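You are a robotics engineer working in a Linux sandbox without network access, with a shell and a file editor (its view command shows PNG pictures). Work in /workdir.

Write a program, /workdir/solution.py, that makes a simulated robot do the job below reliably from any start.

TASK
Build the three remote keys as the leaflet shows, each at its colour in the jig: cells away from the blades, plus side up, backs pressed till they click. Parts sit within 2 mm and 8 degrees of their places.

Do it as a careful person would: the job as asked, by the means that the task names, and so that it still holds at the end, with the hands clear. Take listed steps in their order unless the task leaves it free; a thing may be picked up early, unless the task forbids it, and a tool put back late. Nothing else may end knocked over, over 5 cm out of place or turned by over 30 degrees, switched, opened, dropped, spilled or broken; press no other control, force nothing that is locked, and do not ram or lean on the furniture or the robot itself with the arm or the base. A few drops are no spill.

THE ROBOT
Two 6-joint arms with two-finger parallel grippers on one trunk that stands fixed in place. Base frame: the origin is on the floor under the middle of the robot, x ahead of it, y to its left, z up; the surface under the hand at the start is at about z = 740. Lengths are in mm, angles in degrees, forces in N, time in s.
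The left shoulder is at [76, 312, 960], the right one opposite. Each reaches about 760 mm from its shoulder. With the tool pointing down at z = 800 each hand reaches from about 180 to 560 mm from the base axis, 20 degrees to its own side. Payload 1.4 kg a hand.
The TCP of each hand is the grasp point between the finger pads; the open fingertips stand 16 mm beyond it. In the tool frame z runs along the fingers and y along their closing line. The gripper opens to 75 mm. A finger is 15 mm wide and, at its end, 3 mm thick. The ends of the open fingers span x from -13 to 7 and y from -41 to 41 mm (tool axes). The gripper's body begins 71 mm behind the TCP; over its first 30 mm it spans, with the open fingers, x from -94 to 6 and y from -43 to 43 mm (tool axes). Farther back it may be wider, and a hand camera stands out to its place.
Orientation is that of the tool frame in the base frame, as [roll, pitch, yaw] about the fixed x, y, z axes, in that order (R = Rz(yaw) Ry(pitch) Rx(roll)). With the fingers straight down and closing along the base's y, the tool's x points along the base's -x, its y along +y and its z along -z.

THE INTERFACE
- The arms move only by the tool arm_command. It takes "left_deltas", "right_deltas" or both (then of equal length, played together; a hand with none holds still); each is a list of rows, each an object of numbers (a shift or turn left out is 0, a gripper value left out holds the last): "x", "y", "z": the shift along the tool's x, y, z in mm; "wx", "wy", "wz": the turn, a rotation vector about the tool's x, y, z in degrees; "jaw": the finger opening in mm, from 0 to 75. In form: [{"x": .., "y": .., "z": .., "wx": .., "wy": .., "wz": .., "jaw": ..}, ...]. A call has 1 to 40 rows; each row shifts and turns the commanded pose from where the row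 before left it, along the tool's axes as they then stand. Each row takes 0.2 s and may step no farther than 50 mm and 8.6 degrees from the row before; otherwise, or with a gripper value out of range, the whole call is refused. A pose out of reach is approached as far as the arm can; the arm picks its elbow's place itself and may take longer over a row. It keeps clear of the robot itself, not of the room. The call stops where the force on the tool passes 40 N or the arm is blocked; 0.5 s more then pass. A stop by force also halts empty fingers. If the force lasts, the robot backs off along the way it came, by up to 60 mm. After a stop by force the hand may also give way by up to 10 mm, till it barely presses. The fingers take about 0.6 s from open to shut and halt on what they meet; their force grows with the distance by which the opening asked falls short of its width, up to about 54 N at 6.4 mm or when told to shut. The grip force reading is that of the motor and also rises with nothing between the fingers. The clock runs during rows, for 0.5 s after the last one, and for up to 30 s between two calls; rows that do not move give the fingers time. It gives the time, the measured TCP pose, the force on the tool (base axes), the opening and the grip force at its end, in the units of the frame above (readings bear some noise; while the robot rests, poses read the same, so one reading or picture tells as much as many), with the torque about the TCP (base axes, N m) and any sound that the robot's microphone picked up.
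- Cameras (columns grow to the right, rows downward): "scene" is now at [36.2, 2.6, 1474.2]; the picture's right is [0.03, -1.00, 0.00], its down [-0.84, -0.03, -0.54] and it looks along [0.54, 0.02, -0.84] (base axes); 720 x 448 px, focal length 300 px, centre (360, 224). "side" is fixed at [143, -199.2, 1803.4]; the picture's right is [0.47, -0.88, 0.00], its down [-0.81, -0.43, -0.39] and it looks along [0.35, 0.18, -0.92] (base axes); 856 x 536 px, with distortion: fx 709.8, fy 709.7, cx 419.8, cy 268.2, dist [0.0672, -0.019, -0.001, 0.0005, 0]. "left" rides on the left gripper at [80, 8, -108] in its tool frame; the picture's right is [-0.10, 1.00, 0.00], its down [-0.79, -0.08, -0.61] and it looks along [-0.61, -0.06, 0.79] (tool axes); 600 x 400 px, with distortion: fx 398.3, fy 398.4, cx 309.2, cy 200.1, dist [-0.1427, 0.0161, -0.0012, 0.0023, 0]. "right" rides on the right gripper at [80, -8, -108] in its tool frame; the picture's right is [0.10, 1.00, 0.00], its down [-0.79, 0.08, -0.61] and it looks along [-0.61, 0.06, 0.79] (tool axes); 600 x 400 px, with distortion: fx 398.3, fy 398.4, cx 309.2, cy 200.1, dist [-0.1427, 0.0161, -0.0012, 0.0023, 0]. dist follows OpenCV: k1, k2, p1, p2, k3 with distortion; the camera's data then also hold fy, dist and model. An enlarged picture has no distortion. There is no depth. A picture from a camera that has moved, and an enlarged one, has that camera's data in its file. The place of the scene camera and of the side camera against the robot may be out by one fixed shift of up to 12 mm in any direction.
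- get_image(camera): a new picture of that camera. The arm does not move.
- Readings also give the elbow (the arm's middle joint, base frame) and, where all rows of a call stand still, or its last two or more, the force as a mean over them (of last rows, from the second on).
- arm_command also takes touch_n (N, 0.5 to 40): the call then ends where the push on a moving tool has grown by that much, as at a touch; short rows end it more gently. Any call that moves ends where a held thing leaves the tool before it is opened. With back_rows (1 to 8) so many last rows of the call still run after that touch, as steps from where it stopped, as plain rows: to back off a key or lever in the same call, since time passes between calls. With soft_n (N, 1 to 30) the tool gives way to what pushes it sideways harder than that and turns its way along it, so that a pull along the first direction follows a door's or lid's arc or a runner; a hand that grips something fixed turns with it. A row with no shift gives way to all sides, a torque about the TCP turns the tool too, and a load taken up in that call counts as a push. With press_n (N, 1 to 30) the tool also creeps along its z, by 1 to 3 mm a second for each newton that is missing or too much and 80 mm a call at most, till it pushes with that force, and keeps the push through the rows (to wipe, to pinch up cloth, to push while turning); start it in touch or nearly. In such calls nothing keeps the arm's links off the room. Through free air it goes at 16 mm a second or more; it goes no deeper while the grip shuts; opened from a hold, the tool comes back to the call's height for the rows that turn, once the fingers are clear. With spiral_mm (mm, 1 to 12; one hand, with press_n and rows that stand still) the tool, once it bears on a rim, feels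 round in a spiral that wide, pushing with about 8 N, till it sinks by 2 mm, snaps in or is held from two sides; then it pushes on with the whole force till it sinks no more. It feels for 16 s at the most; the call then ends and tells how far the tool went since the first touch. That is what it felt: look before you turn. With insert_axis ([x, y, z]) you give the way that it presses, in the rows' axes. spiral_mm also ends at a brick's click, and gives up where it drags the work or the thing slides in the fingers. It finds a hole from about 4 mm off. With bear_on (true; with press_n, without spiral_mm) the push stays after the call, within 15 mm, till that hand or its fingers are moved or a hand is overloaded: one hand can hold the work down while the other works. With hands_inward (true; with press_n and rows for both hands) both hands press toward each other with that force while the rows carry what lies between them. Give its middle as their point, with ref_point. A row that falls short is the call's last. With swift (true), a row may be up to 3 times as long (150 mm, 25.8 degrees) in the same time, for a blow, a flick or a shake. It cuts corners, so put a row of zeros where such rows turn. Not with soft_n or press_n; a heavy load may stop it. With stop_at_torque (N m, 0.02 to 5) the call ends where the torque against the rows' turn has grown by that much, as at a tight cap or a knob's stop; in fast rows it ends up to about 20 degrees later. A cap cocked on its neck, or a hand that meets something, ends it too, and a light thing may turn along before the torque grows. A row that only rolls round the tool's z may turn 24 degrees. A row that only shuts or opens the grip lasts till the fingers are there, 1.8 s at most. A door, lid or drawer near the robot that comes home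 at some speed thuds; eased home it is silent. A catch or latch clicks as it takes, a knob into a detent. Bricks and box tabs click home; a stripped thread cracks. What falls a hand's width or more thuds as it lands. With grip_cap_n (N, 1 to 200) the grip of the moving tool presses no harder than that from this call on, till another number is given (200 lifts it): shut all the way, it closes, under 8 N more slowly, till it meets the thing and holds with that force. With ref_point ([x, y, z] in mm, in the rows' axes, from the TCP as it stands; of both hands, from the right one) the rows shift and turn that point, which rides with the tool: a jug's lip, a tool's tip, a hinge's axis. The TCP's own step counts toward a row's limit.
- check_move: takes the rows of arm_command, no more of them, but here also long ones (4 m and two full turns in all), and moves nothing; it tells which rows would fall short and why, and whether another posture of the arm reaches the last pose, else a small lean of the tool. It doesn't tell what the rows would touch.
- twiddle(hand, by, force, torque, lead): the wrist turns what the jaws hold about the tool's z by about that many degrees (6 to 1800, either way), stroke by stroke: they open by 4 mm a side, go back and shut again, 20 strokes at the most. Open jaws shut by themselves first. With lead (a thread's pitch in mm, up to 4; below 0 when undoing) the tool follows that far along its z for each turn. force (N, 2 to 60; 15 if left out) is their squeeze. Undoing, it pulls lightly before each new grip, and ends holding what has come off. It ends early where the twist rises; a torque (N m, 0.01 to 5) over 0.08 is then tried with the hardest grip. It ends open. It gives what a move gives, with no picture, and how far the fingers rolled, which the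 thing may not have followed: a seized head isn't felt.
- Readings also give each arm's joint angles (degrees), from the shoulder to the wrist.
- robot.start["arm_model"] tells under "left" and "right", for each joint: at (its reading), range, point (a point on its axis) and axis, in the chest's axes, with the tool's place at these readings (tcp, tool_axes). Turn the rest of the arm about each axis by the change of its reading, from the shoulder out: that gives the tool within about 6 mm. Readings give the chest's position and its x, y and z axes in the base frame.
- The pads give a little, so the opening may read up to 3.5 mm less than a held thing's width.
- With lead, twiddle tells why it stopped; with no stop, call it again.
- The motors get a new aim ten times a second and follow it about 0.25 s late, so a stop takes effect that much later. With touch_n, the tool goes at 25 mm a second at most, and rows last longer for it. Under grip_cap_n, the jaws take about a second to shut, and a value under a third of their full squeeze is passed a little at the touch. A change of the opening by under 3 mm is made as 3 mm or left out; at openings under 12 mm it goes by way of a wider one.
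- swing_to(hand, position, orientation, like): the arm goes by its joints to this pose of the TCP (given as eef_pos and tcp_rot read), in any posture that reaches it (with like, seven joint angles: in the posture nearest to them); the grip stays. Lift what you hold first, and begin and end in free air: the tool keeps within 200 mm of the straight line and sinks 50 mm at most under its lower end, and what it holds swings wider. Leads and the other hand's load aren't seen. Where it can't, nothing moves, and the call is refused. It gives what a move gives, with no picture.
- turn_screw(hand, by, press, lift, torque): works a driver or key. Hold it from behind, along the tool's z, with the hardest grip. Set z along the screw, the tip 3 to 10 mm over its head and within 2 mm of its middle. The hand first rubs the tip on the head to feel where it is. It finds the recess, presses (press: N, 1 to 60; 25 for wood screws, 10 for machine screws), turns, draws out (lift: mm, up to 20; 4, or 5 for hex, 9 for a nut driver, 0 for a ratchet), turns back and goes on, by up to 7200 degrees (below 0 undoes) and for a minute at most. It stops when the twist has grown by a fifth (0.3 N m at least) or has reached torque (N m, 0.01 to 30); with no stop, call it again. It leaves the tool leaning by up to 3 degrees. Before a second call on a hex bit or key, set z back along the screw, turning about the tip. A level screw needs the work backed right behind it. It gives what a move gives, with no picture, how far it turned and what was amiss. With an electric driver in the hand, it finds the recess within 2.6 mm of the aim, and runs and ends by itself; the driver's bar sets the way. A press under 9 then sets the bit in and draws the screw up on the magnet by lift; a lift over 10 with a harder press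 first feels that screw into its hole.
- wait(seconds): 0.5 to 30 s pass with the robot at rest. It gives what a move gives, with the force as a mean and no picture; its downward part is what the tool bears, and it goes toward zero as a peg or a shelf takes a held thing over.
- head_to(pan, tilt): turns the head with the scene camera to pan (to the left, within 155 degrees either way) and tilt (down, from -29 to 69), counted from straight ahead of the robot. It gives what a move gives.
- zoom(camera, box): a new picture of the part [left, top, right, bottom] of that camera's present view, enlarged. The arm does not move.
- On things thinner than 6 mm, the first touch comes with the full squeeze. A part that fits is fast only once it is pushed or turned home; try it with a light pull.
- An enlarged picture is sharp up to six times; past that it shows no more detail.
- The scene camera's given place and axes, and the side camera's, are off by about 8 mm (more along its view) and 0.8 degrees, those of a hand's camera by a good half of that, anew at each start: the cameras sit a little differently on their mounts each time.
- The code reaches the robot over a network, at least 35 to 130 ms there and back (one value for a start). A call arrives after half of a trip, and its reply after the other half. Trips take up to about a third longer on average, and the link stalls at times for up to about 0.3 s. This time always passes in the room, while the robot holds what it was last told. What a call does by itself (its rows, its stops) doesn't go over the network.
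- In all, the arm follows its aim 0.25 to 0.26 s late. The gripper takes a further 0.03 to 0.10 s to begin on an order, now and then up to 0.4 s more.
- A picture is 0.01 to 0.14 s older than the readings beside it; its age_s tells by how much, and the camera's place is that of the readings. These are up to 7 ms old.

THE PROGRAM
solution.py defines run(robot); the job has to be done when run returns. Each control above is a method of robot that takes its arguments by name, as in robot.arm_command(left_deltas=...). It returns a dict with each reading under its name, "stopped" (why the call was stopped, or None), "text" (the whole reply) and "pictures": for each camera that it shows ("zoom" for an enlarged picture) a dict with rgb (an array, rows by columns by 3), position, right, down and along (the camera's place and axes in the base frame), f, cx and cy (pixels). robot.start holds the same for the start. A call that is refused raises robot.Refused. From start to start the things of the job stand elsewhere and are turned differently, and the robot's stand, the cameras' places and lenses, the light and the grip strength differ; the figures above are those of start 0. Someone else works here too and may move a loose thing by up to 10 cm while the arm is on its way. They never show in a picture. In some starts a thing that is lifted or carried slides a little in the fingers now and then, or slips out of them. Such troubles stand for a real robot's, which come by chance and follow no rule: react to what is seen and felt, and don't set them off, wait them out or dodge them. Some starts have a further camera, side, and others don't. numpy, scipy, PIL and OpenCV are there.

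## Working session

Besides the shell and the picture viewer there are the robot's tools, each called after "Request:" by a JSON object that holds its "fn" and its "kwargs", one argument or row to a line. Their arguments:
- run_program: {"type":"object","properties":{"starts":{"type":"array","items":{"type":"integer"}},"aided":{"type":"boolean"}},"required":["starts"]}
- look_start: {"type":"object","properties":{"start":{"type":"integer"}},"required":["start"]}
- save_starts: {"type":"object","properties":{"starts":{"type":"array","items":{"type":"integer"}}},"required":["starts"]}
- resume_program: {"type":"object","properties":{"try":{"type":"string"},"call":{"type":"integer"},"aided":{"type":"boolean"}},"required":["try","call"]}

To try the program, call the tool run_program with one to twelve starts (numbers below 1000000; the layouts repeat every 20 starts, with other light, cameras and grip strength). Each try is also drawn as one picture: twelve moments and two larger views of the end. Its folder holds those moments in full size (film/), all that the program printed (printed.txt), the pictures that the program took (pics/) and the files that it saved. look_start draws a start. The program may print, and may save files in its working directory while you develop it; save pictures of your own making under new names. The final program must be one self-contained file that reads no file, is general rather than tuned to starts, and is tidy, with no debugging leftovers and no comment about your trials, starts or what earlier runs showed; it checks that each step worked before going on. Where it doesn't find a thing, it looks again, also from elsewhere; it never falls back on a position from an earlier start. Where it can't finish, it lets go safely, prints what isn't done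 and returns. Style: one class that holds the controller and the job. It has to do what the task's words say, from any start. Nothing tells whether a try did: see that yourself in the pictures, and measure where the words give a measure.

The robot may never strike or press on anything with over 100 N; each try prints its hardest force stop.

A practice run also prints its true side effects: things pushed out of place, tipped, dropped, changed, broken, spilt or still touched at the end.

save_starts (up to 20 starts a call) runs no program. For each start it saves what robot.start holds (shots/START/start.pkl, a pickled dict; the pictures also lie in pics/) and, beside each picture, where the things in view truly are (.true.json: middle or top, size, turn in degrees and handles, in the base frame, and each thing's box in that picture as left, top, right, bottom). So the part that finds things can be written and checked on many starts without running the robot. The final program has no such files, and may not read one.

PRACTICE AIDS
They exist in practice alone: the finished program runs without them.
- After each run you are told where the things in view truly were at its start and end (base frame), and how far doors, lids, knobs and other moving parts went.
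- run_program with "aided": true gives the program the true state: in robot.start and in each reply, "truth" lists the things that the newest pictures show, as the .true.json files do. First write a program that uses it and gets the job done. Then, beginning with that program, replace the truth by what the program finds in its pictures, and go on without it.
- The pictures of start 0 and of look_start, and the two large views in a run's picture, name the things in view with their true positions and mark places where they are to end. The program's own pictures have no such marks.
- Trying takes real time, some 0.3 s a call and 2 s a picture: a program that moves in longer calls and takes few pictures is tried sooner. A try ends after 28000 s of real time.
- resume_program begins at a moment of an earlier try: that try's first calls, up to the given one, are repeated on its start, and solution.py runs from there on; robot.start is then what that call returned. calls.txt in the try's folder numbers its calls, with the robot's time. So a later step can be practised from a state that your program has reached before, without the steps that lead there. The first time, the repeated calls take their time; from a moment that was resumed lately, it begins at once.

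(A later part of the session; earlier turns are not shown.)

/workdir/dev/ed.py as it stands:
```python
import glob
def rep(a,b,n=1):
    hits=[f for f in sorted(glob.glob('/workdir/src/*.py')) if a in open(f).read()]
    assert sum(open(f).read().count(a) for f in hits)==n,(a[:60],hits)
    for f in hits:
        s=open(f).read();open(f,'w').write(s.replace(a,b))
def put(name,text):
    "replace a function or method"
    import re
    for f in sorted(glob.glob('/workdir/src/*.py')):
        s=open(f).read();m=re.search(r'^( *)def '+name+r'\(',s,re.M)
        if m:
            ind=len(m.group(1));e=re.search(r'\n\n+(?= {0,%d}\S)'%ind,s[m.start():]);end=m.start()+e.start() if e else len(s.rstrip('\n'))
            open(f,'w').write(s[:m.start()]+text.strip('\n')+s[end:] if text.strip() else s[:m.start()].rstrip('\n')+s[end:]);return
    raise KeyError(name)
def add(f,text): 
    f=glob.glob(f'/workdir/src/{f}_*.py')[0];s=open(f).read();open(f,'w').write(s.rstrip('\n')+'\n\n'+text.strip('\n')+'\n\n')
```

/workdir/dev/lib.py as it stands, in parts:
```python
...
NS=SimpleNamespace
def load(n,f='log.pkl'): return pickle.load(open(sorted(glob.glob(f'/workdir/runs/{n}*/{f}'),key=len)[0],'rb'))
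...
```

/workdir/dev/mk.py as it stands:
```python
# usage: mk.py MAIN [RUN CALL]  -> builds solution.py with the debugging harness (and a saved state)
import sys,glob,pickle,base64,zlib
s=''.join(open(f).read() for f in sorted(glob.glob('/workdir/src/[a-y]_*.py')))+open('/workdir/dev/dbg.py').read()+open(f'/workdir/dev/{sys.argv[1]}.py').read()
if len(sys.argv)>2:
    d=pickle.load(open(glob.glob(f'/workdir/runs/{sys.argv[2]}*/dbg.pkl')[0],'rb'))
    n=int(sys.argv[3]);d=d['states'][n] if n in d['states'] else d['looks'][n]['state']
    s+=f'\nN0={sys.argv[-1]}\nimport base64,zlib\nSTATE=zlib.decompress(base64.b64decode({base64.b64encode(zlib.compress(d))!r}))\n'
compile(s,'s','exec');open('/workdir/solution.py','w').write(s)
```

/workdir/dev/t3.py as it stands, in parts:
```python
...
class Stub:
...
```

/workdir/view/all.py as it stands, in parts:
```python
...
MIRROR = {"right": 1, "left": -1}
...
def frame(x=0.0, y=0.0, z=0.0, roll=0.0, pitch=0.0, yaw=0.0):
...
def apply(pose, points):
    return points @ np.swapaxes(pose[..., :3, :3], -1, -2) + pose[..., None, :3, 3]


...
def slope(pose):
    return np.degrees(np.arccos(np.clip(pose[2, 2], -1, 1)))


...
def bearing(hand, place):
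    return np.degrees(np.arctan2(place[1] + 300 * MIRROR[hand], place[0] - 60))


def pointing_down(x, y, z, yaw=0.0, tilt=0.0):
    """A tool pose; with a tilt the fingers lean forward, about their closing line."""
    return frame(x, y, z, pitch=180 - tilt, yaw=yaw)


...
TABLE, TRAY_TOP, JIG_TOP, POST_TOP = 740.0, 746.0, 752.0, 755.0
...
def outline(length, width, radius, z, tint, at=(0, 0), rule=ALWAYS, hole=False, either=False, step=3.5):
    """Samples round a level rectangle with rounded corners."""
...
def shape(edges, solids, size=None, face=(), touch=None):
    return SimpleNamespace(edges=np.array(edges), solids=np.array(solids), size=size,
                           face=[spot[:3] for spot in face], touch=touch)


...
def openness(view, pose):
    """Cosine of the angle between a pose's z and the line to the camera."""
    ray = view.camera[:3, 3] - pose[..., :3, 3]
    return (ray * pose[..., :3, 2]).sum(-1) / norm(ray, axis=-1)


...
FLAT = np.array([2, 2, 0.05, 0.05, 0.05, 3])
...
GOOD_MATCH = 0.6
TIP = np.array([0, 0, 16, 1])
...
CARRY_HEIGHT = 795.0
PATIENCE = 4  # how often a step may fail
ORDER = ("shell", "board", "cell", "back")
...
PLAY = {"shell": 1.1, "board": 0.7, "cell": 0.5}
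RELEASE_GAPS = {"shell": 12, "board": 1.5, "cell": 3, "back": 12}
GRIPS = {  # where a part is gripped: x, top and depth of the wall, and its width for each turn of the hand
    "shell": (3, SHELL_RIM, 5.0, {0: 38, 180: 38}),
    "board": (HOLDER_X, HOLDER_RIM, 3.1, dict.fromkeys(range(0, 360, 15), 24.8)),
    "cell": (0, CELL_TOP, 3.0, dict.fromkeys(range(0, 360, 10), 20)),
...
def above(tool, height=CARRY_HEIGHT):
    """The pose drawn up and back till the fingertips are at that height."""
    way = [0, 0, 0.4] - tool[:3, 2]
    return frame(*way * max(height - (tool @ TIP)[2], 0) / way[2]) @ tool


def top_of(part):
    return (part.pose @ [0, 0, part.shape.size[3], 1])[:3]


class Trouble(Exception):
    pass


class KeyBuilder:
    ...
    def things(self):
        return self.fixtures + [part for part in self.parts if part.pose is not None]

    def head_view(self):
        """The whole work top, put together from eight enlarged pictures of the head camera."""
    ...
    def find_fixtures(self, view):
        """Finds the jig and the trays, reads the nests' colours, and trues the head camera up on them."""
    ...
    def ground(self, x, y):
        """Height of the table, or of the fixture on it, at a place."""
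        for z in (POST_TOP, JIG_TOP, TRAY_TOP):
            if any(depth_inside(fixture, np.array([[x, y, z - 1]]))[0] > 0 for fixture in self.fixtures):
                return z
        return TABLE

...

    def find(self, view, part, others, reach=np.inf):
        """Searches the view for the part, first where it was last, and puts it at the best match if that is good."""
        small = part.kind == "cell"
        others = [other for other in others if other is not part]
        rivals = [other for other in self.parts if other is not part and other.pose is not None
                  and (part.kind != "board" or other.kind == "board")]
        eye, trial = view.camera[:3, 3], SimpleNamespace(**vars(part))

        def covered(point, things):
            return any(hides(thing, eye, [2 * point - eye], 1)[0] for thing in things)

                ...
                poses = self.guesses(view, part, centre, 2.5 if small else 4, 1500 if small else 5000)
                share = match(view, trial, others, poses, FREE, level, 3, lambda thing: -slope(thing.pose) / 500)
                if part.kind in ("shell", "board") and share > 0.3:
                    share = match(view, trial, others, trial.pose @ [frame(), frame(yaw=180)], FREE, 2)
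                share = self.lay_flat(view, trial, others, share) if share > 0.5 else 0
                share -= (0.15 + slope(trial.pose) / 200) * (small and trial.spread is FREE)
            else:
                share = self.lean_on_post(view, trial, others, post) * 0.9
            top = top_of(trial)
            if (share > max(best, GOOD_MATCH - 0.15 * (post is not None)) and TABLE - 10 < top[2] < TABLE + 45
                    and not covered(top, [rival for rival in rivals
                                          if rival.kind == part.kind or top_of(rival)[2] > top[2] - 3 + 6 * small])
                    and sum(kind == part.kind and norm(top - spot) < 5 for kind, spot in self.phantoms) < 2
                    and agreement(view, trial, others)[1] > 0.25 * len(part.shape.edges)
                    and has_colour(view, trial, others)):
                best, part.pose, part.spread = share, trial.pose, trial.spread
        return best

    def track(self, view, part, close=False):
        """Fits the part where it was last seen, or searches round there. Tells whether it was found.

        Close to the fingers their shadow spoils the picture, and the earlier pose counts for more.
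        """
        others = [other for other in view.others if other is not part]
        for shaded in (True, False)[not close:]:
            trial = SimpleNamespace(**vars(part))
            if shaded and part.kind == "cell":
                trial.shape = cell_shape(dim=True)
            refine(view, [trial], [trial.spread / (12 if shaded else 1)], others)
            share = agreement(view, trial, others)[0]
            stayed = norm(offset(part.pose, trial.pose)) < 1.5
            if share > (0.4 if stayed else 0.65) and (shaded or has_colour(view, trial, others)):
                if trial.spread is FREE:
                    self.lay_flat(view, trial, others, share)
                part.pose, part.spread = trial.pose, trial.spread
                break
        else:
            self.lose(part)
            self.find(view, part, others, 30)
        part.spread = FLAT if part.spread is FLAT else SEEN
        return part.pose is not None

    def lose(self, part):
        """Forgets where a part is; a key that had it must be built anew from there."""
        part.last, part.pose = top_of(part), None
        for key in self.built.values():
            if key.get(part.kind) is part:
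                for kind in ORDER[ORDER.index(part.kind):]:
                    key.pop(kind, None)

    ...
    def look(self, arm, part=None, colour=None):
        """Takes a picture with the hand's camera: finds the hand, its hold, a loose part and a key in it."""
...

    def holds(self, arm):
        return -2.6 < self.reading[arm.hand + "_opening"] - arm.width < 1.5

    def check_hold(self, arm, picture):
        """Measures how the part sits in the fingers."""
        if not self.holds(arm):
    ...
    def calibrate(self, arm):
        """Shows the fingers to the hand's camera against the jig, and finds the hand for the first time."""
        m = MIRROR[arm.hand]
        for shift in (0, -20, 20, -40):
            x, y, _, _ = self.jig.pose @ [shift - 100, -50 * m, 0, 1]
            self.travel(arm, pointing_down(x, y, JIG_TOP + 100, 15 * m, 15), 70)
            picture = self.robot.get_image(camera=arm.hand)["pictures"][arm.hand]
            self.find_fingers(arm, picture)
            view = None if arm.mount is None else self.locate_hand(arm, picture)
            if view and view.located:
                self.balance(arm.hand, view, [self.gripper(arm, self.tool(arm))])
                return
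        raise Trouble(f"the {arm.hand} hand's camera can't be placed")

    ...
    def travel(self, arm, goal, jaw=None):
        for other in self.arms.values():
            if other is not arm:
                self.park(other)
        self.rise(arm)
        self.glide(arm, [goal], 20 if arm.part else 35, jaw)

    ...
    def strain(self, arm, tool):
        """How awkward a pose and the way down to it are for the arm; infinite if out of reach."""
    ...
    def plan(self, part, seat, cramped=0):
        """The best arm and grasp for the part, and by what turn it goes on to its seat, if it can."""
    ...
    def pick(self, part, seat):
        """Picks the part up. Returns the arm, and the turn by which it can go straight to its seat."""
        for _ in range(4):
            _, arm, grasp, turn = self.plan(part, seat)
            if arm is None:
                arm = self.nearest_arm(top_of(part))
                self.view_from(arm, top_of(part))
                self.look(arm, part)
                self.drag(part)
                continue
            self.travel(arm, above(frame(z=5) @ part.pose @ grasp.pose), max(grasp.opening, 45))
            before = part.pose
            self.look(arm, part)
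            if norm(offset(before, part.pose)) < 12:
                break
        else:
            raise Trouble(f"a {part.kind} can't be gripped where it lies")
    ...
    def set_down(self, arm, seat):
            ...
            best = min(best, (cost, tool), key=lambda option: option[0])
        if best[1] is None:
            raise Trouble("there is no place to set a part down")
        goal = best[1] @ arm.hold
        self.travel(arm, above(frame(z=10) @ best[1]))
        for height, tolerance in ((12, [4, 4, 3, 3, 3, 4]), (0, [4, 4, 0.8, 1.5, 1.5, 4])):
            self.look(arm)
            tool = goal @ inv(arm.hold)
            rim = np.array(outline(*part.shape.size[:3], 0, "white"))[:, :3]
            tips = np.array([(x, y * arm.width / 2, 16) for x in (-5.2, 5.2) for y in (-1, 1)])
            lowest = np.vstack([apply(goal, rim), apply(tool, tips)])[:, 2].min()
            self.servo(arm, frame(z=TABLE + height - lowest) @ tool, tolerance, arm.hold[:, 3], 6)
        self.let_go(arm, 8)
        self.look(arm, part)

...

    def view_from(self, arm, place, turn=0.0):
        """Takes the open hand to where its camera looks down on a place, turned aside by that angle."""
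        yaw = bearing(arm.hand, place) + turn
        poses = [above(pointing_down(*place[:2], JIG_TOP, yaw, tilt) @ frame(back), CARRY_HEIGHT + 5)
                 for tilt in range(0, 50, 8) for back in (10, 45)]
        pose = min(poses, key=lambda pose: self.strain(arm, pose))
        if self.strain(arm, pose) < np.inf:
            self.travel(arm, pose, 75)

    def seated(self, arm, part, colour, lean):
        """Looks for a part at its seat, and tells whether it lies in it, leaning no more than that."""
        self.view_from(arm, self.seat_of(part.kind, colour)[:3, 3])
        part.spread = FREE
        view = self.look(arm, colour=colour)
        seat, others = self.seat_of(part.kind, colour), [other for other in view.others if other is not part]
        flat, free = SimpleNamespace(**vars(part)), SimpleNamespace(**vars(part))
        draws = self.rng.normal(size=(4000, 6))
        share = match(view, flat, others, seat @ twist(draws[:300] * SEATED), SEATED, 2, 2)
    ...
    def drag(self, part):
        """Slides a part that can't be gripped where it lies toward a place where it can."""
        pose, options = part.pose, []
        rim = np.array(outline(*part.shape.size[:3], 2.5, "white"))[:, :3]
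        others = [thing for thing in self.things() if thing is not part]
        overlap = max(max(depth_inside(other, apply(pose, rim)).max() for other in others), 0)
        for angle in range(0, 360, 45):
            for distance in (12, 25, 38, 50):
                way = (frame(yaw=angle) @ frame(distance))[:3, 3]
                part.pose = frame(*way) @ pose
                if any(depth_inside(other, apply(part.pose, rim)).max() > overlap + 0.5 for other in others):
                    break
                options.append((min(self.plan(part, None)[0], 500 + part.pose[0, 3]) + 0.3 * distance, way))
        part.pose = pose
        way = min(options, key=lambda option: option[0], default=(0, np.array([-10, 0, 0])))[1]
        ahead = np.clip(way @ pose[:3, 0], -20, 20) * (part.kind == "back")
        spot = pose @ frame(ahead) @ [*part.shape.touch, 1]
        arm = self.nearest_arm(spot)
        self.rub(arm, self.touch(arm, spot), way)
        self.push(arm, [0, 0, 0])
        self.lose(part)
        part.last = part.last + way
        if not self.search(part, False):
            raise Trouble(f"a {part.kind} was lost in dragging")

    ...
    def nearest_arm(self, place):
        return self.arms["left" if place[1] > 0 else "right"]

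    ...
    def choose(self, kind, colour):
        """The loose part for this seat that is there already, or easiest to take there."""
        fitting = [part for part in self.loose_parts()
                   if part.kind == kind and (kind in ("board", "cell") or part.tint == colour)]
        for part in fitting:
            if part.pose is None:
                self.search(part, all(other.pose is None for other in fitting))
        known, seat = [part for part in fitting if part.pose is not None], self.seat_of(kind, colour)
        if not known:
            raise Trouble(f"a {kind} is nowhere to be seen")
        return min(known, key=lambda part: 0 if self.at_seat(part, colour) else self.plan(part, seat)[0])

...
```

View /workdir/view/a.png

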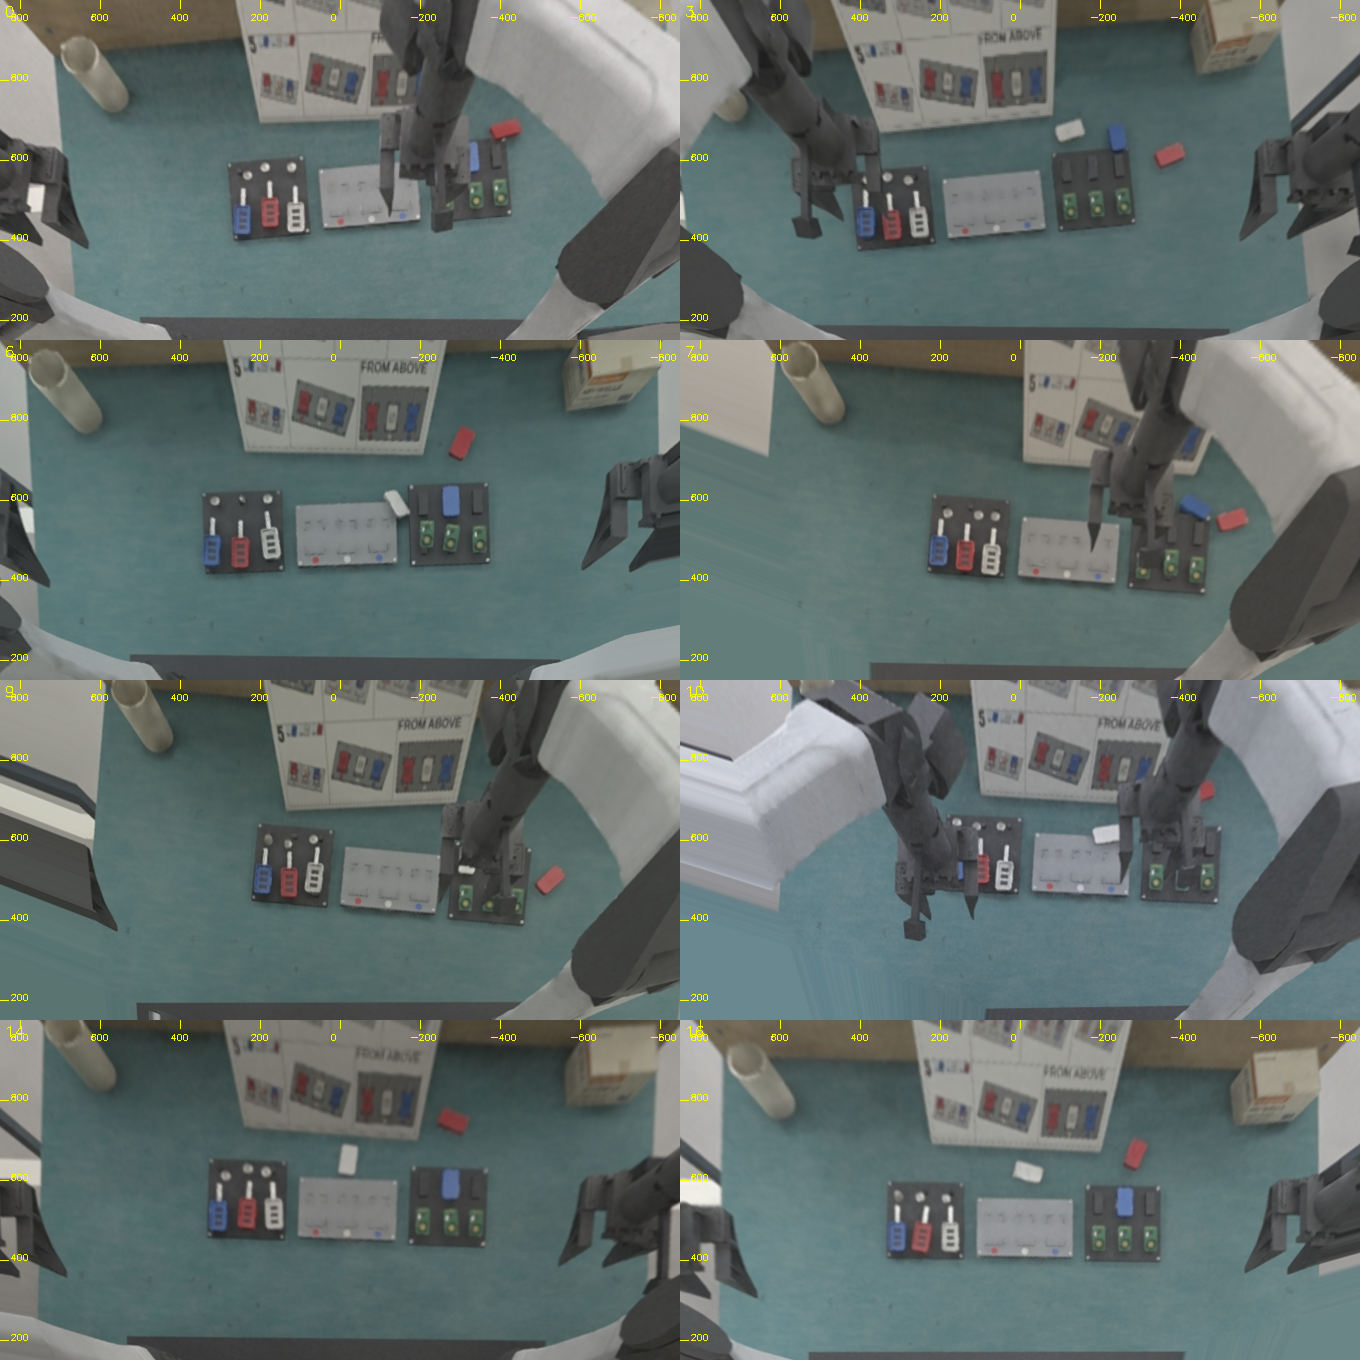

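```bash
cd /workdir/dev; cat t3.py; ls ../runs | tr '\n' ' '
```

```text
from lib import *
class Stub:
    def __init__(s,L): s.L=L;s.i=0;s.start={**L[0]['read'],'pictures':{'scene':L[0]}}
    def zoom(s,**k): s.i+=1;return {'pictures':{'zoom':s.L[s.i]}}
NM={'shell':'key shell','board':'circuit board','cell':'coin cell','back':'key back'}
def mid(p): return (p.pose@[20*(p.kind=='shell'),0,p.shape.size[3]/2,1])[:3]
if __name__=='__main__':
  for r in sys.argv[1:]:
    L=load('0[01][09]*start'+r);k=KeyBuilder(Stub(L));t0=time.time();v=k.head_view();ok=k.find_fixtures(v);t1=time.time()
    print(r,ok,np.array([agreement(v,f,[])[0] for f in k.fixtures]),p6(k.jig.pose)[[0,1,5]],[offset(k.jig.pose,f.pose)[[0,1,5]] for f in k.fixtures[1:]],list(k.nests))
    Q=[k.find(v,p,k.things()) for p in k.parts];P=[p for p in k.parts if p.pose is not None]
    A=np.array([mid(p) for p in P]);tr=L[0]['truth'];d0=np.mean([t['centre'] for t in tr if t['name']=='circuit board'],0)-A[3:6].mean(0)
    B=[min([t for t in tr if t['name']==NM[p.kind]],key=lambda t:norm(t['centre']-a-d0)) for p,a in zip(P,A)];C=np.array([b['centre'] for b in B])
    M=cv2.estimateAffinePartial2D(A[:,:2].copy(),C[:,:2].copy(),ransacReprojThreshold=2)[0];E=np.c_[A[:,:2]@M[:,:2].T+M[:,2],A[:,2]]-C
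    print('  t %.1f %.1f'%(t1-t0,time.time()-t1),'q',np.array(Q),'shift',d0[:2],'scale %.4f'%np.hypot(*M[:,0]))
    for p,e,b in zip(P,E,B):
        if norm(e)>1.3 or abs(slope(p.pose)-b['tilt'])>2: print('    ',p.kind,p.tint,e,'%.0f'%slope(p.pose),b['tilt'],p.spread is FLAT)
    k.robot=None;pickle.dump({n:getattr(k,n) for n in('fixtures','parts','head','jig','nests')},open(f'/workdir/view/world{r}.pkl','wb'))
  cv2.imwrite('/workdir/view/a.png',overlay(v,k.things(),box=[600,100,2500,720]))
002_start12 003_start1 004_start1 005_start1 006_start1 007_start1 008_start1 009_start5 009_start6 010_start10 010_start11 010_start12 010_start19 010_start3 010_start7 011_start1 012_start5 012_start6 013_start15 014_start15 015_start15 016_start0 016_start15 016_start17 016_start8 017_start0 017_start12 017_start17 018_start17 019_start17 020_start17 021_start17 022_start17 023_start15 023_start17 024_start17 025_start17 026_start1 026_start2 026_start9 027_start9 028_start10 028_start4 028_start5 028_start6 
```

```bash
cd /workdir/dev; export OMP_NUM_THREADS=1; cat > ph.py <<'E'
from t3 import *
for r in sys.argv[1:]:
    L=load('0[01][09]*start'+r);k=KeyBuilder(Stub(L));v=k.head_view();k.find_fixtures(v)
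    Q=[k.find(v,p,k.things()) for p in k.parts];o=f'{r} real min {min(Q[:9]):.2f} cells {np.array(Q[9:])} '
    for i in (0,1,2,3,6,7,8,9):
        e=NS(**vars(k.parts[i]));e.pose=None;q=k.find(v,e,k.things())
        if q: o+=f' {e.kind}{e.tint[0]} {q:.2f} {(inv(k.jig.pose)@e.pose)[:3,3].round()} s{slope(e.pose):.0f}'
    print(o,flush=True)
E
(python3 ph.py 5 6 10 11 > /tmp/a & python3 ph.py 12 19 3 7 > /tmp/b; wait); cat /tmp/a /tmp/b
```

```text
Traceback (most recent call last):
  File "/workdir/dev/ph.py", line 3, in <module>
    L=load('0[01][09]*start'+r);k=KeyBuilder(Stub(L));v=k.head_view();k.find_fixtures(v)
                                                        ~~~~~~~~~~~^^
  File "/workdir/view/all.py", line 574, in head_view
    whole = self.robot.get_image(camera="scene")["pictures"]["scene"]
            ^^^^^^^^^^^^^^^^^^^^
AttributeError: 'Stub' object has no attribute 'get_image'
Traceback (most recent call last):
  File "/workdir/dev/ph.py", line 3, in <module>
    L=load('0[01][09]*start'+r);k=KeyBuilder(Stub(L));v=k.head_view();k.find_fixtures(v)
                                                        ~~~~~~~~~~~^^
  File "/workdir/view/all.py", line 574, in head_view
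    whole = self.robot.get_image(camera="scene")["pictures"]["scene"]
            ^^^^^^^^^^^^^^^^^^^^
AttributeError: 'Stub' object has no attribute 'get_image'
```

```bash
cd /workdir/dev; export OMP_NUM_THREADS=1; sed -i "s/^    def zoom(s,\*\*k).*/&\n    def get_image(s,**k): return s.start/" t3.py
(python3 ph.py 5 6 10 11 > /tmp/a & python3 ph.py 12 19 3 7 > /tmp/b; wait); cat /tmp/a /tmp/b
```

```text
5 real min 0.92 cells [0.96 0.9  0.88]  backw 0.63 [-56.   4.  -4.] s23
6 real min 0.91 cells [0.94 1.   0.62]  backb 0.61 [291.  18.  -5.] s18 cellw 0.60 [ 93. 239.   2.] s51
10 real min 0.85 cells [0.99 0.98 1.  ]  backw 0.79 [-210.  766.   -4.] s42
11 real min 0.80 cells [0.99 0.99 0.99]  backw 0.71 [-52.  -3.  -9.] s21 cellw 0.63 [289.  29. -12.] s0
12 real min 0.84 cells [1.   1.   0.89]  backw 0.71 [-53.  -0. -10.] s24
19 real min 0.92 cells [0.99 1.   0.88]  backw 0.71 [-53.  -8.  -9.] s23 cellw 0.63 [312.  61. -12.] s0
3 real min 0.91 cells [0.99 1.   0.89]  backw 0.68 [-53.   5.  -8.] s21
7 real min 0.86 cells [1.   0.99 0.99]  backw 0.71 [-52.   1.  -8.] s20
```

```bash
cd /workdir/dev; export OMP_NUM_THREADS=1; cat > e.py <<'E'
from ed import *
rep('''        m = MIRROR[arm.hand]
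        for shift in (0, -20, 20, -40):
            x, y, _, _ = self.jig.pose @ [shift - 100, -50 * m, 0, 1]
            self.travel(arm, pointing_down(x, y, JIG_TOP + 100, 15 * m, 15), 70)
''','''        for x in (25, 5, 45, -15):
            spot = (self.jig.pose @ [x, -40 * MIRROR[arm.hand], 0, 1])[:3]
            poses = [pointing_down(*spot, bearing(arm.hand, spot), tilt) @ frame(95, 0, -135) for tilt in (8, 15, 22, 28)]
            self.travel(arm, min(poses, key=lambda pose: self.strain(arm, pose)), 70)
''')
put('holds','''
    def holds(self, arm):
        return (-2.6 < self.reading[arm.hand + "_opening"] - arm.width < 1.5
                and self.reading[arm.hand + "_gripper_force"] > 4)
''')
rep('3.1, dict.fromkeys(range(0, 360, 15), 24.8))','2.7, dict.fromkeys((0, 180, *range(36, 145, 12), *range(216, 325, 12)), 24.8))')
rep('"board": 1.5, "cell": 3','"board": 1.0, "cell": 3')
rep('PATIENCE = 4','PATIENCE = 6')
put('view_from','''
    def view_from(self, arm, place, turn=0.0):
        """Takes the open hand to where its camera looks down on a place, turned aside by that angle."""
        poses = [above(pointing_down(*place[:2], JIG_TOP, bearing(arm.hand, place), tilt) @ frame(yaw=-turn)
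                       @ frame(back), CARRY_HEIGHT + 5 + 0.6 * tilt * abs(np.sin(np.radians(turn))))
                 for tilt in range(0, 50, 8) for back in (10, 45)]
        pose = min(poses, key=lambda pose: self.strain(arm, pose))
        if self.strain(arm, pose) < np.inf:
            self.travel(arm, pose, 75)

    def inspect(self, part):
        """Looks at a loose part from near by; at a steep one from the side that its face is turned to."""
        arm = self.nearest_arm(top_of(part))
        x, y, _, _ = frame(yaw=-bearing(arm.hand, top_of(part))) @ part.pose[:, 2]
        self.view_from(arm, top_of(part), np.clip(np.degrees(np.arctan2(-y, 0.3 - x)), -75, 75))
        self.look(arm, part)
''')
rep('''        for _ in range(4):
            _, arm, grasp, turn = self.plan(part, seat)
            if arm is None:
                arm = self.nearest_arm(top_of(part))
                self.view_from(arm, top_of(part))
                self.look(arm, part)
''','''        if slope(part.pose) > 25:
            self.inspect(part)
        for _ in range(4):
            _, arm, grasp, turn = self.plan(part, seat)
            if arm is None:
                self.inspect(part)
''')
rep('''        else:
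            self.lose(part)
            self.find(view, part, others, 30)
''','''        else:
            if slope(part.pose) < 25 or openness(view, part.pose) > 0.3:
                self.lose(part)
                self.find(view, part, others, 30)
''')
rep('''        Close to the fingers their shadow spoils the picture, and the earlier pose counts for more.
''','''        Close to the fingers their shadow spoils the picture, and the earlier pose counts for more.
        A steep part that is seen edge-on keeps its pose.
''')
rep('''            top = top_of(trial)
            if (share > max(best, GOOD_MATCH - 0.15 * (post is not None)) and TABLE - 10 < top[2] < TABLE + 45
                    and not covered(top, [rival for rival in rivals
                                          if rival.kind == part.kind or top_of(rival)[2] > top[2] - 3 + 6 * small])
                    and sum(kind == part.kind and norm(top - spot) < 5 for kind, spot in self.phantoms) < 2
''','''            top = top_of(trial)
            share -= self.suspicion(trial)
            if (share > max(best, GOOD_MATCH - 0.15 * (post is not None))
                    and not covered(top, [rival for rival in rivals
                                          if rival.kind == part.kind or top_of(rival)[2] > top[2] - 3 + 6 * small])
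''')
rep('''    def find(self, view, part, others, reach=np.inf):''','''    def suspicion(self, part):
        """By how much less a match counts: far from the work, or where an earlier one came to nothing."""
        top, rim = top_of(part), apply(part.pose, rim_of(part)[::4])
        if not -9 < min(z - self.ground(x, y) for x, y, z in rim) + 6 * (part.spread is FLAT) < 25:
            return 1
        x, y, _, _ = inv(self.jig.pose) @ [*top, 1]
        remote = x > 200 or abs(y) > 520 or (part.last is not None and norm(top - part.last) > 130)
        return 0.1 * (remote + sum(kind == part.kind and norm(top - spot) < 5 for kind, spot in self.phantoms))

    def find(self, view, part, others, reach=np.inf):''')
rep('''class Trouble(''','''def rim_of(part, z=0.0):
    return np.array(outline(*part.shape.size[:3], z, "white"))[:, :3]


class Trouble(''')
rep('''            rim = np.array(outline(*part.shape.size[:3], 0, "white"))[:, :3]
            tips''','''            tips''')
rep('apply(goal, rim)','apply(goal, rim_of(part))')
rep('''        pose, options = part.pose, []
        rim = np.array(outline(*part.shape.size[:3], 2.5, "white"))[:, :3]
''','''        pose, rim, options = part.pose, rim_of(part, 2.5), []
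''')
rep('''        if not known:
            raise''','''        if not known:
            self.phantoms = []
            raise''')
E
python3 e.py; (python3 ph.py 5 6 10 11 > /tmp/a & python3 ph.py 12 19 3 7 > /tmp/b; wait); cat /tmp/a /tmp/b
cat > x.py <<'E'
from t3 import *
L=load('010*start10');k=KeyBuilder(Stub(L))
for jx,jy in ((480,-160),(560,-180),(560,140),(480,0)):
  for h,arm in k.arms.items():
    spot=np.array([jx+45,jy-40*MIRROR[h],752]);print(jx,jy,h,np.array([k.strain(arm,pointing_down(*spot, bearing(arm.hand, spot), tilt) @ frame(95, 0, -135)) for tilt in (8,15,22,28)]))
print([(pointing_down(0,0,752,0,t)@frame(95,0,-135)@TIP)[2] for t in (8,15,22,28)])
E
python3 x.py
```

```text
5 real min 0.92 cells [0.96 0.9  0.88] 
6 real min 0.88 cells [0.94 1.   0.6 ] 
10 real min 0.85 cells [0.99 0.98 1.  ]  backw 0.69 [-210.  766.   -4.] s42
11 real min 0.70 cells [0.99 0.99 0.99] 
12 real min 0.84 cells [1.   1.   0.89] 
19 real min 0.92 cells [0.99 1.   0.88] 
3 real min 0.91 cells [0.99 1.   0.89] 
7 real min 0.86 cells [1.   0.99 0.99] 
480 -160 right [ 8. 15. 22. 28.]
480 -160 left [  inf 18.89 22.   28.  ]
560 -180 right [ 8. 15. 22. 28.]
560 -180 left [  inf   inf 58.12 28.4 ]
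560 140 right [  inf   inf 26.71 28.  ]
560 140 left [ 8. 15. 22. 28.]
480 0 right [ 8. 15. 22. 28.]
480 0 left [ 8. 15. 22. 28.]
[np.float64(856.6204555890406), np.float64(842.3573640436597), np.float64(826.747252318936), np.float64(812.4709650855527)]
```

```bash
cd /workdir/dev; export OMP_NUM_THREADS=1; cat > e.py <<'E'
from ed import *
put('suspicion','''
    def suspicion(self, part):
        """By how much less a match counts: far from the work, or where an earlier one came to nothing."""
        top = top_of(part)
        gap = min(z - self.ground(x, y) for x, y, z in apply(part.pose, rim_of(part)[::4]))
        x, y, _, _ = inv(self.jig.pose) @ [*top, 1]
        if abs(y) > 620 or not (part.spread is FLAT or -9 < gap < 25):
            return 1
        remote = x > 200 or abs(y) > 520 or (part.last is not None and norm(top - part.last) > 130)
        return 0.1 * (remote + sum(kind == part.kind and norm(top - spot) < 5 for kind, spot in self.phantoms))
''')
E
python3 e.py; python3 ph.py 10; python3 mk.py m1
```

```text
10 real min 0.85 cells [0.99 0.98 1.  ] 
```

Request:
{"fn": "run_program", "kwargs": {
  "starts": [6,10,0,23,27,31],
  "aided": true
}}

```text
start 6: the program ran to its end; ended at 827 s after 796 calls; force stops 0; side effects: none; picture: runs/029_start6/film.png
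truly, at the start (base frame, mm): key shell middle [443.0, 243.0, 759.0], turned -90.0 degrees; circuit board middle [473.0, -191.0, 759.0], turned -91.0 degrees; coin cell middle [544.0, 304.0, 757.0], turned -80.0 degrees; key shell middle [465.0, 175.0, 759.0], turned -82.0 degrees; circuit board middle [465.0, -248.0, 759.0], turned -98.0 degrees; coin cell middle [550.0, 238.0, 755.0], turned -96.0 degrees; key shell middle [448.0, 310.0, 759.0], turned -92.0 degrees; circuit board middle [463.0, -313.0, 759.0], turned -87.0 degrees; coin cell middle [550.0, 181.0, 757.0], turned -87.0 degrees; key back middle [692.0, -272.0, 744.0], turned 65.0 degrees; key back middle [544.0, -120.0, 753.0], turned 119.0 degrees; key back middle [549.0, -245.0, 754.0], turned -87.0 degrees
truly, at the end (base frame, mm): key shell middle [484.0, 72.0, 756.0], turned -87.0 degrees; circuit board middle [464.0, 70.0, 759.0], turned -87.0 degrees; coin cell middle [449.0, 70.0, 760.0], turned -36.0 degrees; key shell middle [488.0, -3.0, 756.0], turned -87.0 degrees; circuit board middle [472.0, -79.0, 759.0], turned -87.0 degrees; coin cell middle [458.0, -79.0, 760.0], turned -80.0 degrees; key shell middle [492.0, -78.0, 756.0], turned -87.0 degrees; circuit board middle [468.0, -4.0, 759.0], turned -87.0 degrees; coin cell middle [452.0, -5.0, 760.0], turned -109.0 degrees; key back middle [464.0, 71.0, 763.0], turned 94.0 degrees; key back middle [468.0, -4.0, 764.0], turned 93.0 degrees; key back middle [472.0, -79.0, 763.0], turned -87.0 degrees
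fit_part: a cell is not where it was

start 10: the program ran to its end; ended at 784 s after 807 calls; force stops 1, the hardest at 40 N; side effects: none; picture: runs/029_start10/film.png
truly, at the start (base frame, mm): key shell middle [541.0, 91.0, 759.0], turned -90.0 degrees; circuit board middle [495.0, -332.0, 759.0], turned -94.0 degrees; coin cell middle [639.0, 149.0, 757.0], turned -94.0 degrees; key shell middle [523.0, 33.0, 759.0], turned -96.0 degrees; circuit board middle [491.0, -396.0, 759.0], turned -94.0 degrees; coin cell middle [634.0, 103.0, 748.0], turned -85.0 degrees; key shell middle [549.0, 155.0, 759.0], turned -88.0 degrees; circuit board middle [493.0, -455.0, 759.0], turned -90.0 degrees; coin cell middle [633.0, 42.0, 748.0], turned -99.0 degrees; key back middle [708.0, -447.0, 744.0], turned 17.0 degrees; key back middle [600.0, -216.0, 756.0], turned 7.0 degrees; key back middle [581.0, -402.0, 754.0], turned -94.0 degrees; leaflet middle [795.0, -126.0, 873.0], turned -95.0 degrees
truly, at the end (base frame, mm): key shell middle [552.0, -80.0, 756.0], turned -94.0 degrees; circuit board middle [522.0, -229.0, 759.0], turned -93.0 degrees; coin cell middle [517.0, -77.0, 760.0], turned -113.0 degrees; key shell middle [546.0, -155.0, 756.0], turned -94.0 degrees; circuit board middle [527.0, -154.0, 759.0], turned -95.0 degrees; coin cell middle [512.0, -152.0, 760.0], turned -78.0 degrees; key shell middle [542.0, -230.0, 756.0], turned -94.0 degrees; circuit board middle [532.0, -78.0, 759.0], turned -93.0 degrees; coin cell middle [507.0, -227.0, 760.0], turned -128.0 degrees; key back middle [532.0, -79.0, 763.0], turned 87.0 degrees; key back middle [526.0, -154.0, 763.0], turned 86.0 degrees; key back middle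 [522.0, -228.0, 763.0], turned -94.0 degrees
fit_part: stopped in row 2 (right hand): the force on the tool passed its limit at 40 N (the readings are from after the stop); the commanded pose is now the measured one
fit_part: the cell of the red key doesn't go home

start 0: the program ran to its end; ended at 625 s after 615 calls; force stops 0; side effects: none; picture: runs/029_start0/film.png
truly, at the start (base frame, mm): key shell middle [457.0, 188.0, 759.0], turned -88.0 degrees; circuit board middle [475.0, -233.0, 759.0], turned -85.0 degrees; coin cell middle [533.0, 247.0, 748.0], turned -74.0 degrees; key shell middle [445.0, 126.0, 759.0], turned -88.0 degrees; circuit board middle [480.0, -303.0, 759.0], turned -87.0 degrees; coin cell middle [546.0, 201.0, 757.0], turned -85.0 degrees; key shell middle [439.0, 254.0, 759.0], turned -91.0 degrees; circuit board middle [487.0, -361.0, 759.0], turned -85.0 degrees; coin cell middle [547.0, 138.0, 757.0], turned -67.0 degrees; key back middle [642.0, -376.0, 748.0], turned 18.0 degrees; key back middle [625.0, -183.0, 748.0], turned -75.0 degrees; key back middle [571.0, -289.0, 754.0], turned -85.0 degrees
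truly, at the end (base frame, mm): key shell middle [491.0, 26.0, 756.0], turned -84.0 degrees; circuit board middle [486.0, -126.0, 759.0], turned -85.0 degrees; coin cell middle [458.0, 22.0, 760.0], turned -114.0 degrees; key shell middle [498.0, -50.0, 756.0], turned -85.0 degrees; circuit board middle [478.0, -52.0, 759.0], turned -85.0 degrees; coin cell middle [462.0, -53.0, 760.0], turned -120.0 degrees; key shell middle [506.0, -124.0, 756.0], turned -85.0 degrees; circuit board middle [472.0, 23.0, 759.0], turned -84.0 degrees; coin cell middle [471.0, -127.0, 760.0], turned -91.0 degrees; key back middle [471.0, 24.0, 763.0], turned 97.0 degrees; key back middle [478.0, -52.0, 763.0], turned -85.0 degrees; key back middle [486.0, -126.0, 763.0], turned -84.0 degrees

start 23: the program ran to its end; ended at 651 s after 633 calls; force stops 0; side effects: none; picture: runs/029_start23/film.png
truly, at the start (base frame, mm): key shell middle [441.0, 305.0, 759.0], turned -84.0 degrees; circuit board middle [472.0, -120.0, 759.0], turned -84.0 degrees; coin cell middle [531.0, 365.0, 752.0], turned -84.0 degrees; key shell middle [448.0, 241.0, 759.0], turned -84.0 degrees; circuit board middle [479.0, -184.0, 759.0], turned -84.0 degrees; coin cell middle [536.0, 315.0, 757.0], turned -84.0 degrees; key shell middle [447.0, 365.0, 759.0], turned -88.0 degrees; circuit board middle [486.0, -247.0, 759.0], turned -84.0 degrees; coin cell middle [536.0, 270.0, 748.0], turned -101.0 degrees; key back middle [607.0, -364.0, 744.0], turned 24.0 degrees; key back middle [662.0, -119.0, 744.0], turned -160.0 degrees; key back middle [645.0, -234.0, 748.0], turned 99.0 degrees
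truly, at the end (base frame, mm): key shell middle [485.0, 139.0, 756.0], turned -84.0 degrees; circuit board middle [465.0, 137.0, 759.0], turned -83.0 degrees; coin cell middle [466.0, -15.0, 760.0], turned 131.0 degrees; key shell middle [492.0, 64.0, 756.0], turned -84.0 degrees; circuit board middle [472.0, 62.0, 759.0], turned -84.0 degrees; coin cell middle [451.0, 135.0, 760.0], turned 157.0 degrees; key shell middle [501.0, -11.0, 756.0], turned -84.0 degrees; circuit board middle [480.0, -13.0, 759.0], turned -83.0 degrees; coin cell middle [457.0, 60.0, 760.0], turned -149.0 degrees; key back middle [465.0, 136.0, 763.0], turned 96.0 degrees; key back middle [472.0, 61.0, 763.0], turned -83.0 degrees; key back middle [481.0, -13.0, 763.0], turned 97.0 degrees

start 27: the program ran to its end; ended at 1035 s after 1068 calls; force stops 0; side effects: none; picture: runs/029_start27/film.png
truly, at the start (base frame, mm): key shell middle [462.0, 122.0, 759.0], turned -93.0 degrees; circuit board middle [428.0, -303.0, 759.0], turned -93.0 degrees; coin cell middle [551.0, 170.0, 748.0], turned -94.0 degrees; key shell middle [453.0, 60.0, 759.0], turned -95.0 degrees; circuit board middle [437.0, -370.0, 759.0], turned -93.0 degrees; coin cell middle [547.0, 96.0, 748.0], turned -90.0 degrees; key shell middle [472.0, 185.0, 759.0], turned -93.0 degrees; circuit board middle [421.0, -431.0, 759.0], turned -93.0 degrees; coin cell middle [545.0, 56.0, 748.0], turned -97.0 degrees; key back middle [549.0, -521.0, 744.0], turned -163.0 degrees; key back middle [581.0, -323.0, 748.0], turned 23.0 degrees; key back middle [577.0, -430.0, 748.0], turned -34.0 degrees
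truly, at the end (base frame, mm): key shell middle [483.0, -51.0, 756.0], turned -93.0 degrees; circuit board middle [459.0, -124.0, 759.0], turned -93.0 degrees; coin cell middle [448.0, -48.0, 760.0], turned -119.0 degrees; key shell middle [479.0, -125.0, 756.0], turned -93.0 degrees; circuit board middle [454.0, -200.0, 759.0], turned -93.0 degrees; coin cell middle [440.0, -199.0, 760.0], turned -101.0 degrees; key shell middle [474.0, -200.0, 756.0], turned -93.0 degrees; circuit board middle [462.0, -49.0, 759.0], turned -93.0 degrees; coin cell middle [444.0, -123.0, 760.0], turned -117.0 degrees; key back middle [463.0, -49.0, 763.0], turned -93.0 degrees; key back middle [459.0, -124.0, 763.0], turned 88.0 degrees; key back middle [454.0, -199.0, 763.0], turned 86.0 degrees
fit_part: a shell is not where it was
fit_part: a shell is not where it was
fit_part: a shell is not where it was
fit_part: a shell is not where it was

start 31: the program ran to its end; ended at 628 s after 634 calls; force stops 0; side effects: none; picture: runs/029_start31/film.png
truly, at the start (base frame, mm): key shell middle [457.0, 239.0, 759.0], turned -88.0 degrees; circuit board middle [455.0, -187.0, 759.0], turned -88.0 degrees; coin cell middle [551.0, 306.0, 757.0], turned -88.0 degrees; key shell middle [446.0, 182.0, 759.0], turned -88.0 degrees; circuit board middle [456.0, -247.0, 759.0], turned -95.0 degrees; coin cell middle [555.0, 220.0, 748.0], turned -88.0 degrees; key shell middle [460.0, 299.0, 759.0], turned -94.0 degrees; circuit board middle [472.0, -310.0, 759.0], turned -86.0 degrees; coin cell middle [555.0, 178.0, 757.0], turned -88.0 degrees; key back middle [573.0, -439.0, 744.0], turned 139.0 degrees; key back middle [601.0, -161.0, 747.0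], turned 53.0 degrees; key back middle [707.0, -283.0, 744.0], turned -126.0 degrees
truly, at the end (base frame, mm): key shell middle [487.0, 69.0, 756.0], turned -88.0 degrees; circuit board middle [466.0, 69.0, 759.0], turned -88.0 degrees; coin cell middle [452.0, 68.0, 760.0], turned -168.0 degrees; key shell middle [489.0, -5.0, 756.0], turned -88.0 degrees; circuit board middle [471.0, -81.0, 759.0], turned -88.0 degrees; coin cell middle [454.0, -6.0, 760.0], turned 86.0 degrees; key shell middle [492.0, -80.0, 756.0], turned -88.0 degrees; circuit board middle [469.0, -6.0, 759.0], turned -88.0 degrees; coin cell middle [456.0, -82.0, 760.0], turned -114.0 degrees; key back middle [467.0, 69.0, 763.0], turned 92.0 degrees; key back middle [469.0, -6.0, 763.0], turned 92.0 degrees; key back middle [472.0, -81.0, 763.0], turned -88.0 degrees
```

```bash
cd /workdir; dev/sm 029
```

```text
== 029_start0 |17 shR |59 shW |98 shB SD |163 boR |195 boW |222 boB |272 ceR (303 sl4.0 xy-0.9,0.3 0.99/0.91) N |322 ceW N |365 ceB N (422 sl2.0 xy-0.6,1.6 0.96/0.99) N |448 baR P11 |490 baW T524:2.9[-0.1 -2.3 0.7] P14 |536 baB P11 (587 sl3.4 xy0.0,0.6 0.49/0.67) N (605 sl3.7 xy0.6,0.1 0.67/0.61) END 605
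== 029_start10 |17 shR SD |73 shW |124 shB SD SD |213 boR |243 boW T271:2.9[-1.7 -2.5 2.1] |276 boB !310 stopped in row 2 (right hand): the force on the tool passed its limit  |320 boB |332 ceR (360 sl8.6 xy-0.2,-0.5 0.52/1.0) N (376 sl1.9 xy-1.4,0.9 0.95/0.99) N (392 sl2.1 xy-1.5,0.7 0.94/0.95) N (406 sl1.3 xy-1.3,1.2 0.99/0.99) N (422 sl1.6 xy-1.2,1.1 0.92/0.97) !422 the cell of the red key doesn't go home |432 ceR N |446 ceW (513 sl4.2 xy-0.2,0.2 0.59/0.98) N (527 sl2.2 xy-1.3,1.1 0.93/0.97) N |546 ceB N (648 sl4.2 xy-0.8,0.4 0.95/0.89) |658 baR P11 |711 baW T743:2.5[-1.5 -1.6 1.5] P11 |754 baB P14 END 797
== 029_start23 |17 shR |54 shW |85 shB |128 boR T166:2.5[-3.8 -2.9 1.3] |171 boW (204 sl8.4 xy0.6,1.4 0.53/0.92) N |226 boB |265 ceR (314 sl3.6 xy-0.2,0.2 0.89/0.91) N (325 sl4.7 xy-0.1,0.3 0.86/0.98) N (339 sl3.8 xy-0.1,-0.2 0.88/0.97) |339 ceW N |395 ceB SD N |469 baR T512:2.9[-0.6 -1.3 0.9] P11 |523 baW P11 |570 baB T612:2.5[-0.4 -1.4 0.4] P11 END 623
== 029_start27 |17 shR |47 shW |93 shB SD |164 boR T199:2.9[-1.6 -2.7 3.1] |204 boW |235 boB |280 ceR N |325 ceW (375 sl11.8 xy-0.6,0.1 0.63/1.0) N |394 ceB (455 sl6.1 xy1.5,-1.4 0.83/1.0) N |483 baR T515:2.5[-1.5 -2.1 1.8] P14 |527 baW P11 |582 baB P14 (635 sl2.9 xy-0.4,-0.7 0.57/0.63) N (653 sl2.9 xy0.6,-0.1 0.54/0.55) N (677 sl3.9 xy0.6,-0.7 0.6/0.71) N (697 sl4.2 xy0.0,0.4 0.57/0.64) N (719 sl3.1 xy0.6,-0.8 0.56/0.55) !720 a shell is not where it was |730 shB (732 sl2.6 xy0.5,-0.8 0.55/0.61) N (750 sl6.1 xy-0.5,-0.7 0.59/0.67) N (771 sl3.8 xy0.5,-0.8 0.59/0.69) N (789 sl7.1 xy0.6,0.4 0.54/0.58) !790 a shell is not where it was |800 shB SEARCH (806 sl7.6 xy0.6,0.4 0.59/0.55) N (827 sl6.0 xy-0.4,-0.3 0.55/0.66) N (846 sl5.5 xy0.6,-0.7 0.57/0.68) N (866 sl5.4 xy-0.5,-0.7 0.63/0.71) N (884 sl4.7 xy0.6,-0.8 0.62/0.65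) (928 sl6.0 xy-0.6,-0.9 0.61/0.63) N (950 sl3.0 xy0.4,-0.6 0.53/0.58) !951 a shell is not where it was |961 shB SEARCH (967 sl2.4 xy0.4,-0.5 0.55/0.58) !968 a shell is not where it was |978 shB SEARCH (984 sl5.3 xy0.5,-0.5 0.56/0.68) N (1006 sl4.6 xy0.6,-0.8 0.55/0.69) N (1023 sl5.8 xy-0.7,-0.8 0.62/0.65) N (1041 sl5.4 xy0.6,-0.7 0.6/0.66) N (1058 sl2.7 xy-0.5,-0.7 0.63/0.57) END 1058
== 029_start31 |17 shR |43 shW |71 shB |129 boR T172:2.9[-3.8 -4.2 1.5] |177 boW |213 boB |258 ceR (285 sl0.9 xy1.7,-0.6 0.99/1.0) N (299 sl3.9 xy0.1,-0.1 0.91/0.97) N (313 sl5.2 xy0.3,0.1 0.85/0.98) N (329 sl4.2 xy0.3,-0.1 0.87/0.97) |329 ceW N |377 ceB N |432 baR T471:2.5[-2.7 -1.5 1.2] P11 |482 baW T528:2.9[-2.5 -1.1 1.2] P11 |539 baB DRAG SEARCH P11 END 624
== 029_start6 |17 shR |51 shW |82 shB |139 boR |172 boW T236:2.9[-2.2 -2.1 2.2] |241 boB (279 sl8.2 xy0.6,2.8 0.53/0.89) N (299 sl9.0 xy0.7,1.7 0.54/0.94) N (318 sl7.5 xy1.0,1.9 0.57/0.89) N (334 sl7.6 xy1.2,1.2 0.57/0.9) N |360 ceR N |401 ceW (441 sl0.6 xy0.6,-1.3 1.0/1.0) N |456 ceB SD !492 a cell is not where it was |502 ceB N (548 sl3.4 xy0.1,0.2 0.89/0.98) |558 baR P11 |599 baW T637:2.5[-1.7 -2.3 1.7] P35 T680:2.9[-1.1 -2.0 1.3] P20 688:pop (694 sl2.0 xy0.6,-0.0 0.73/0.72) |694 baB P11 END 786
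```

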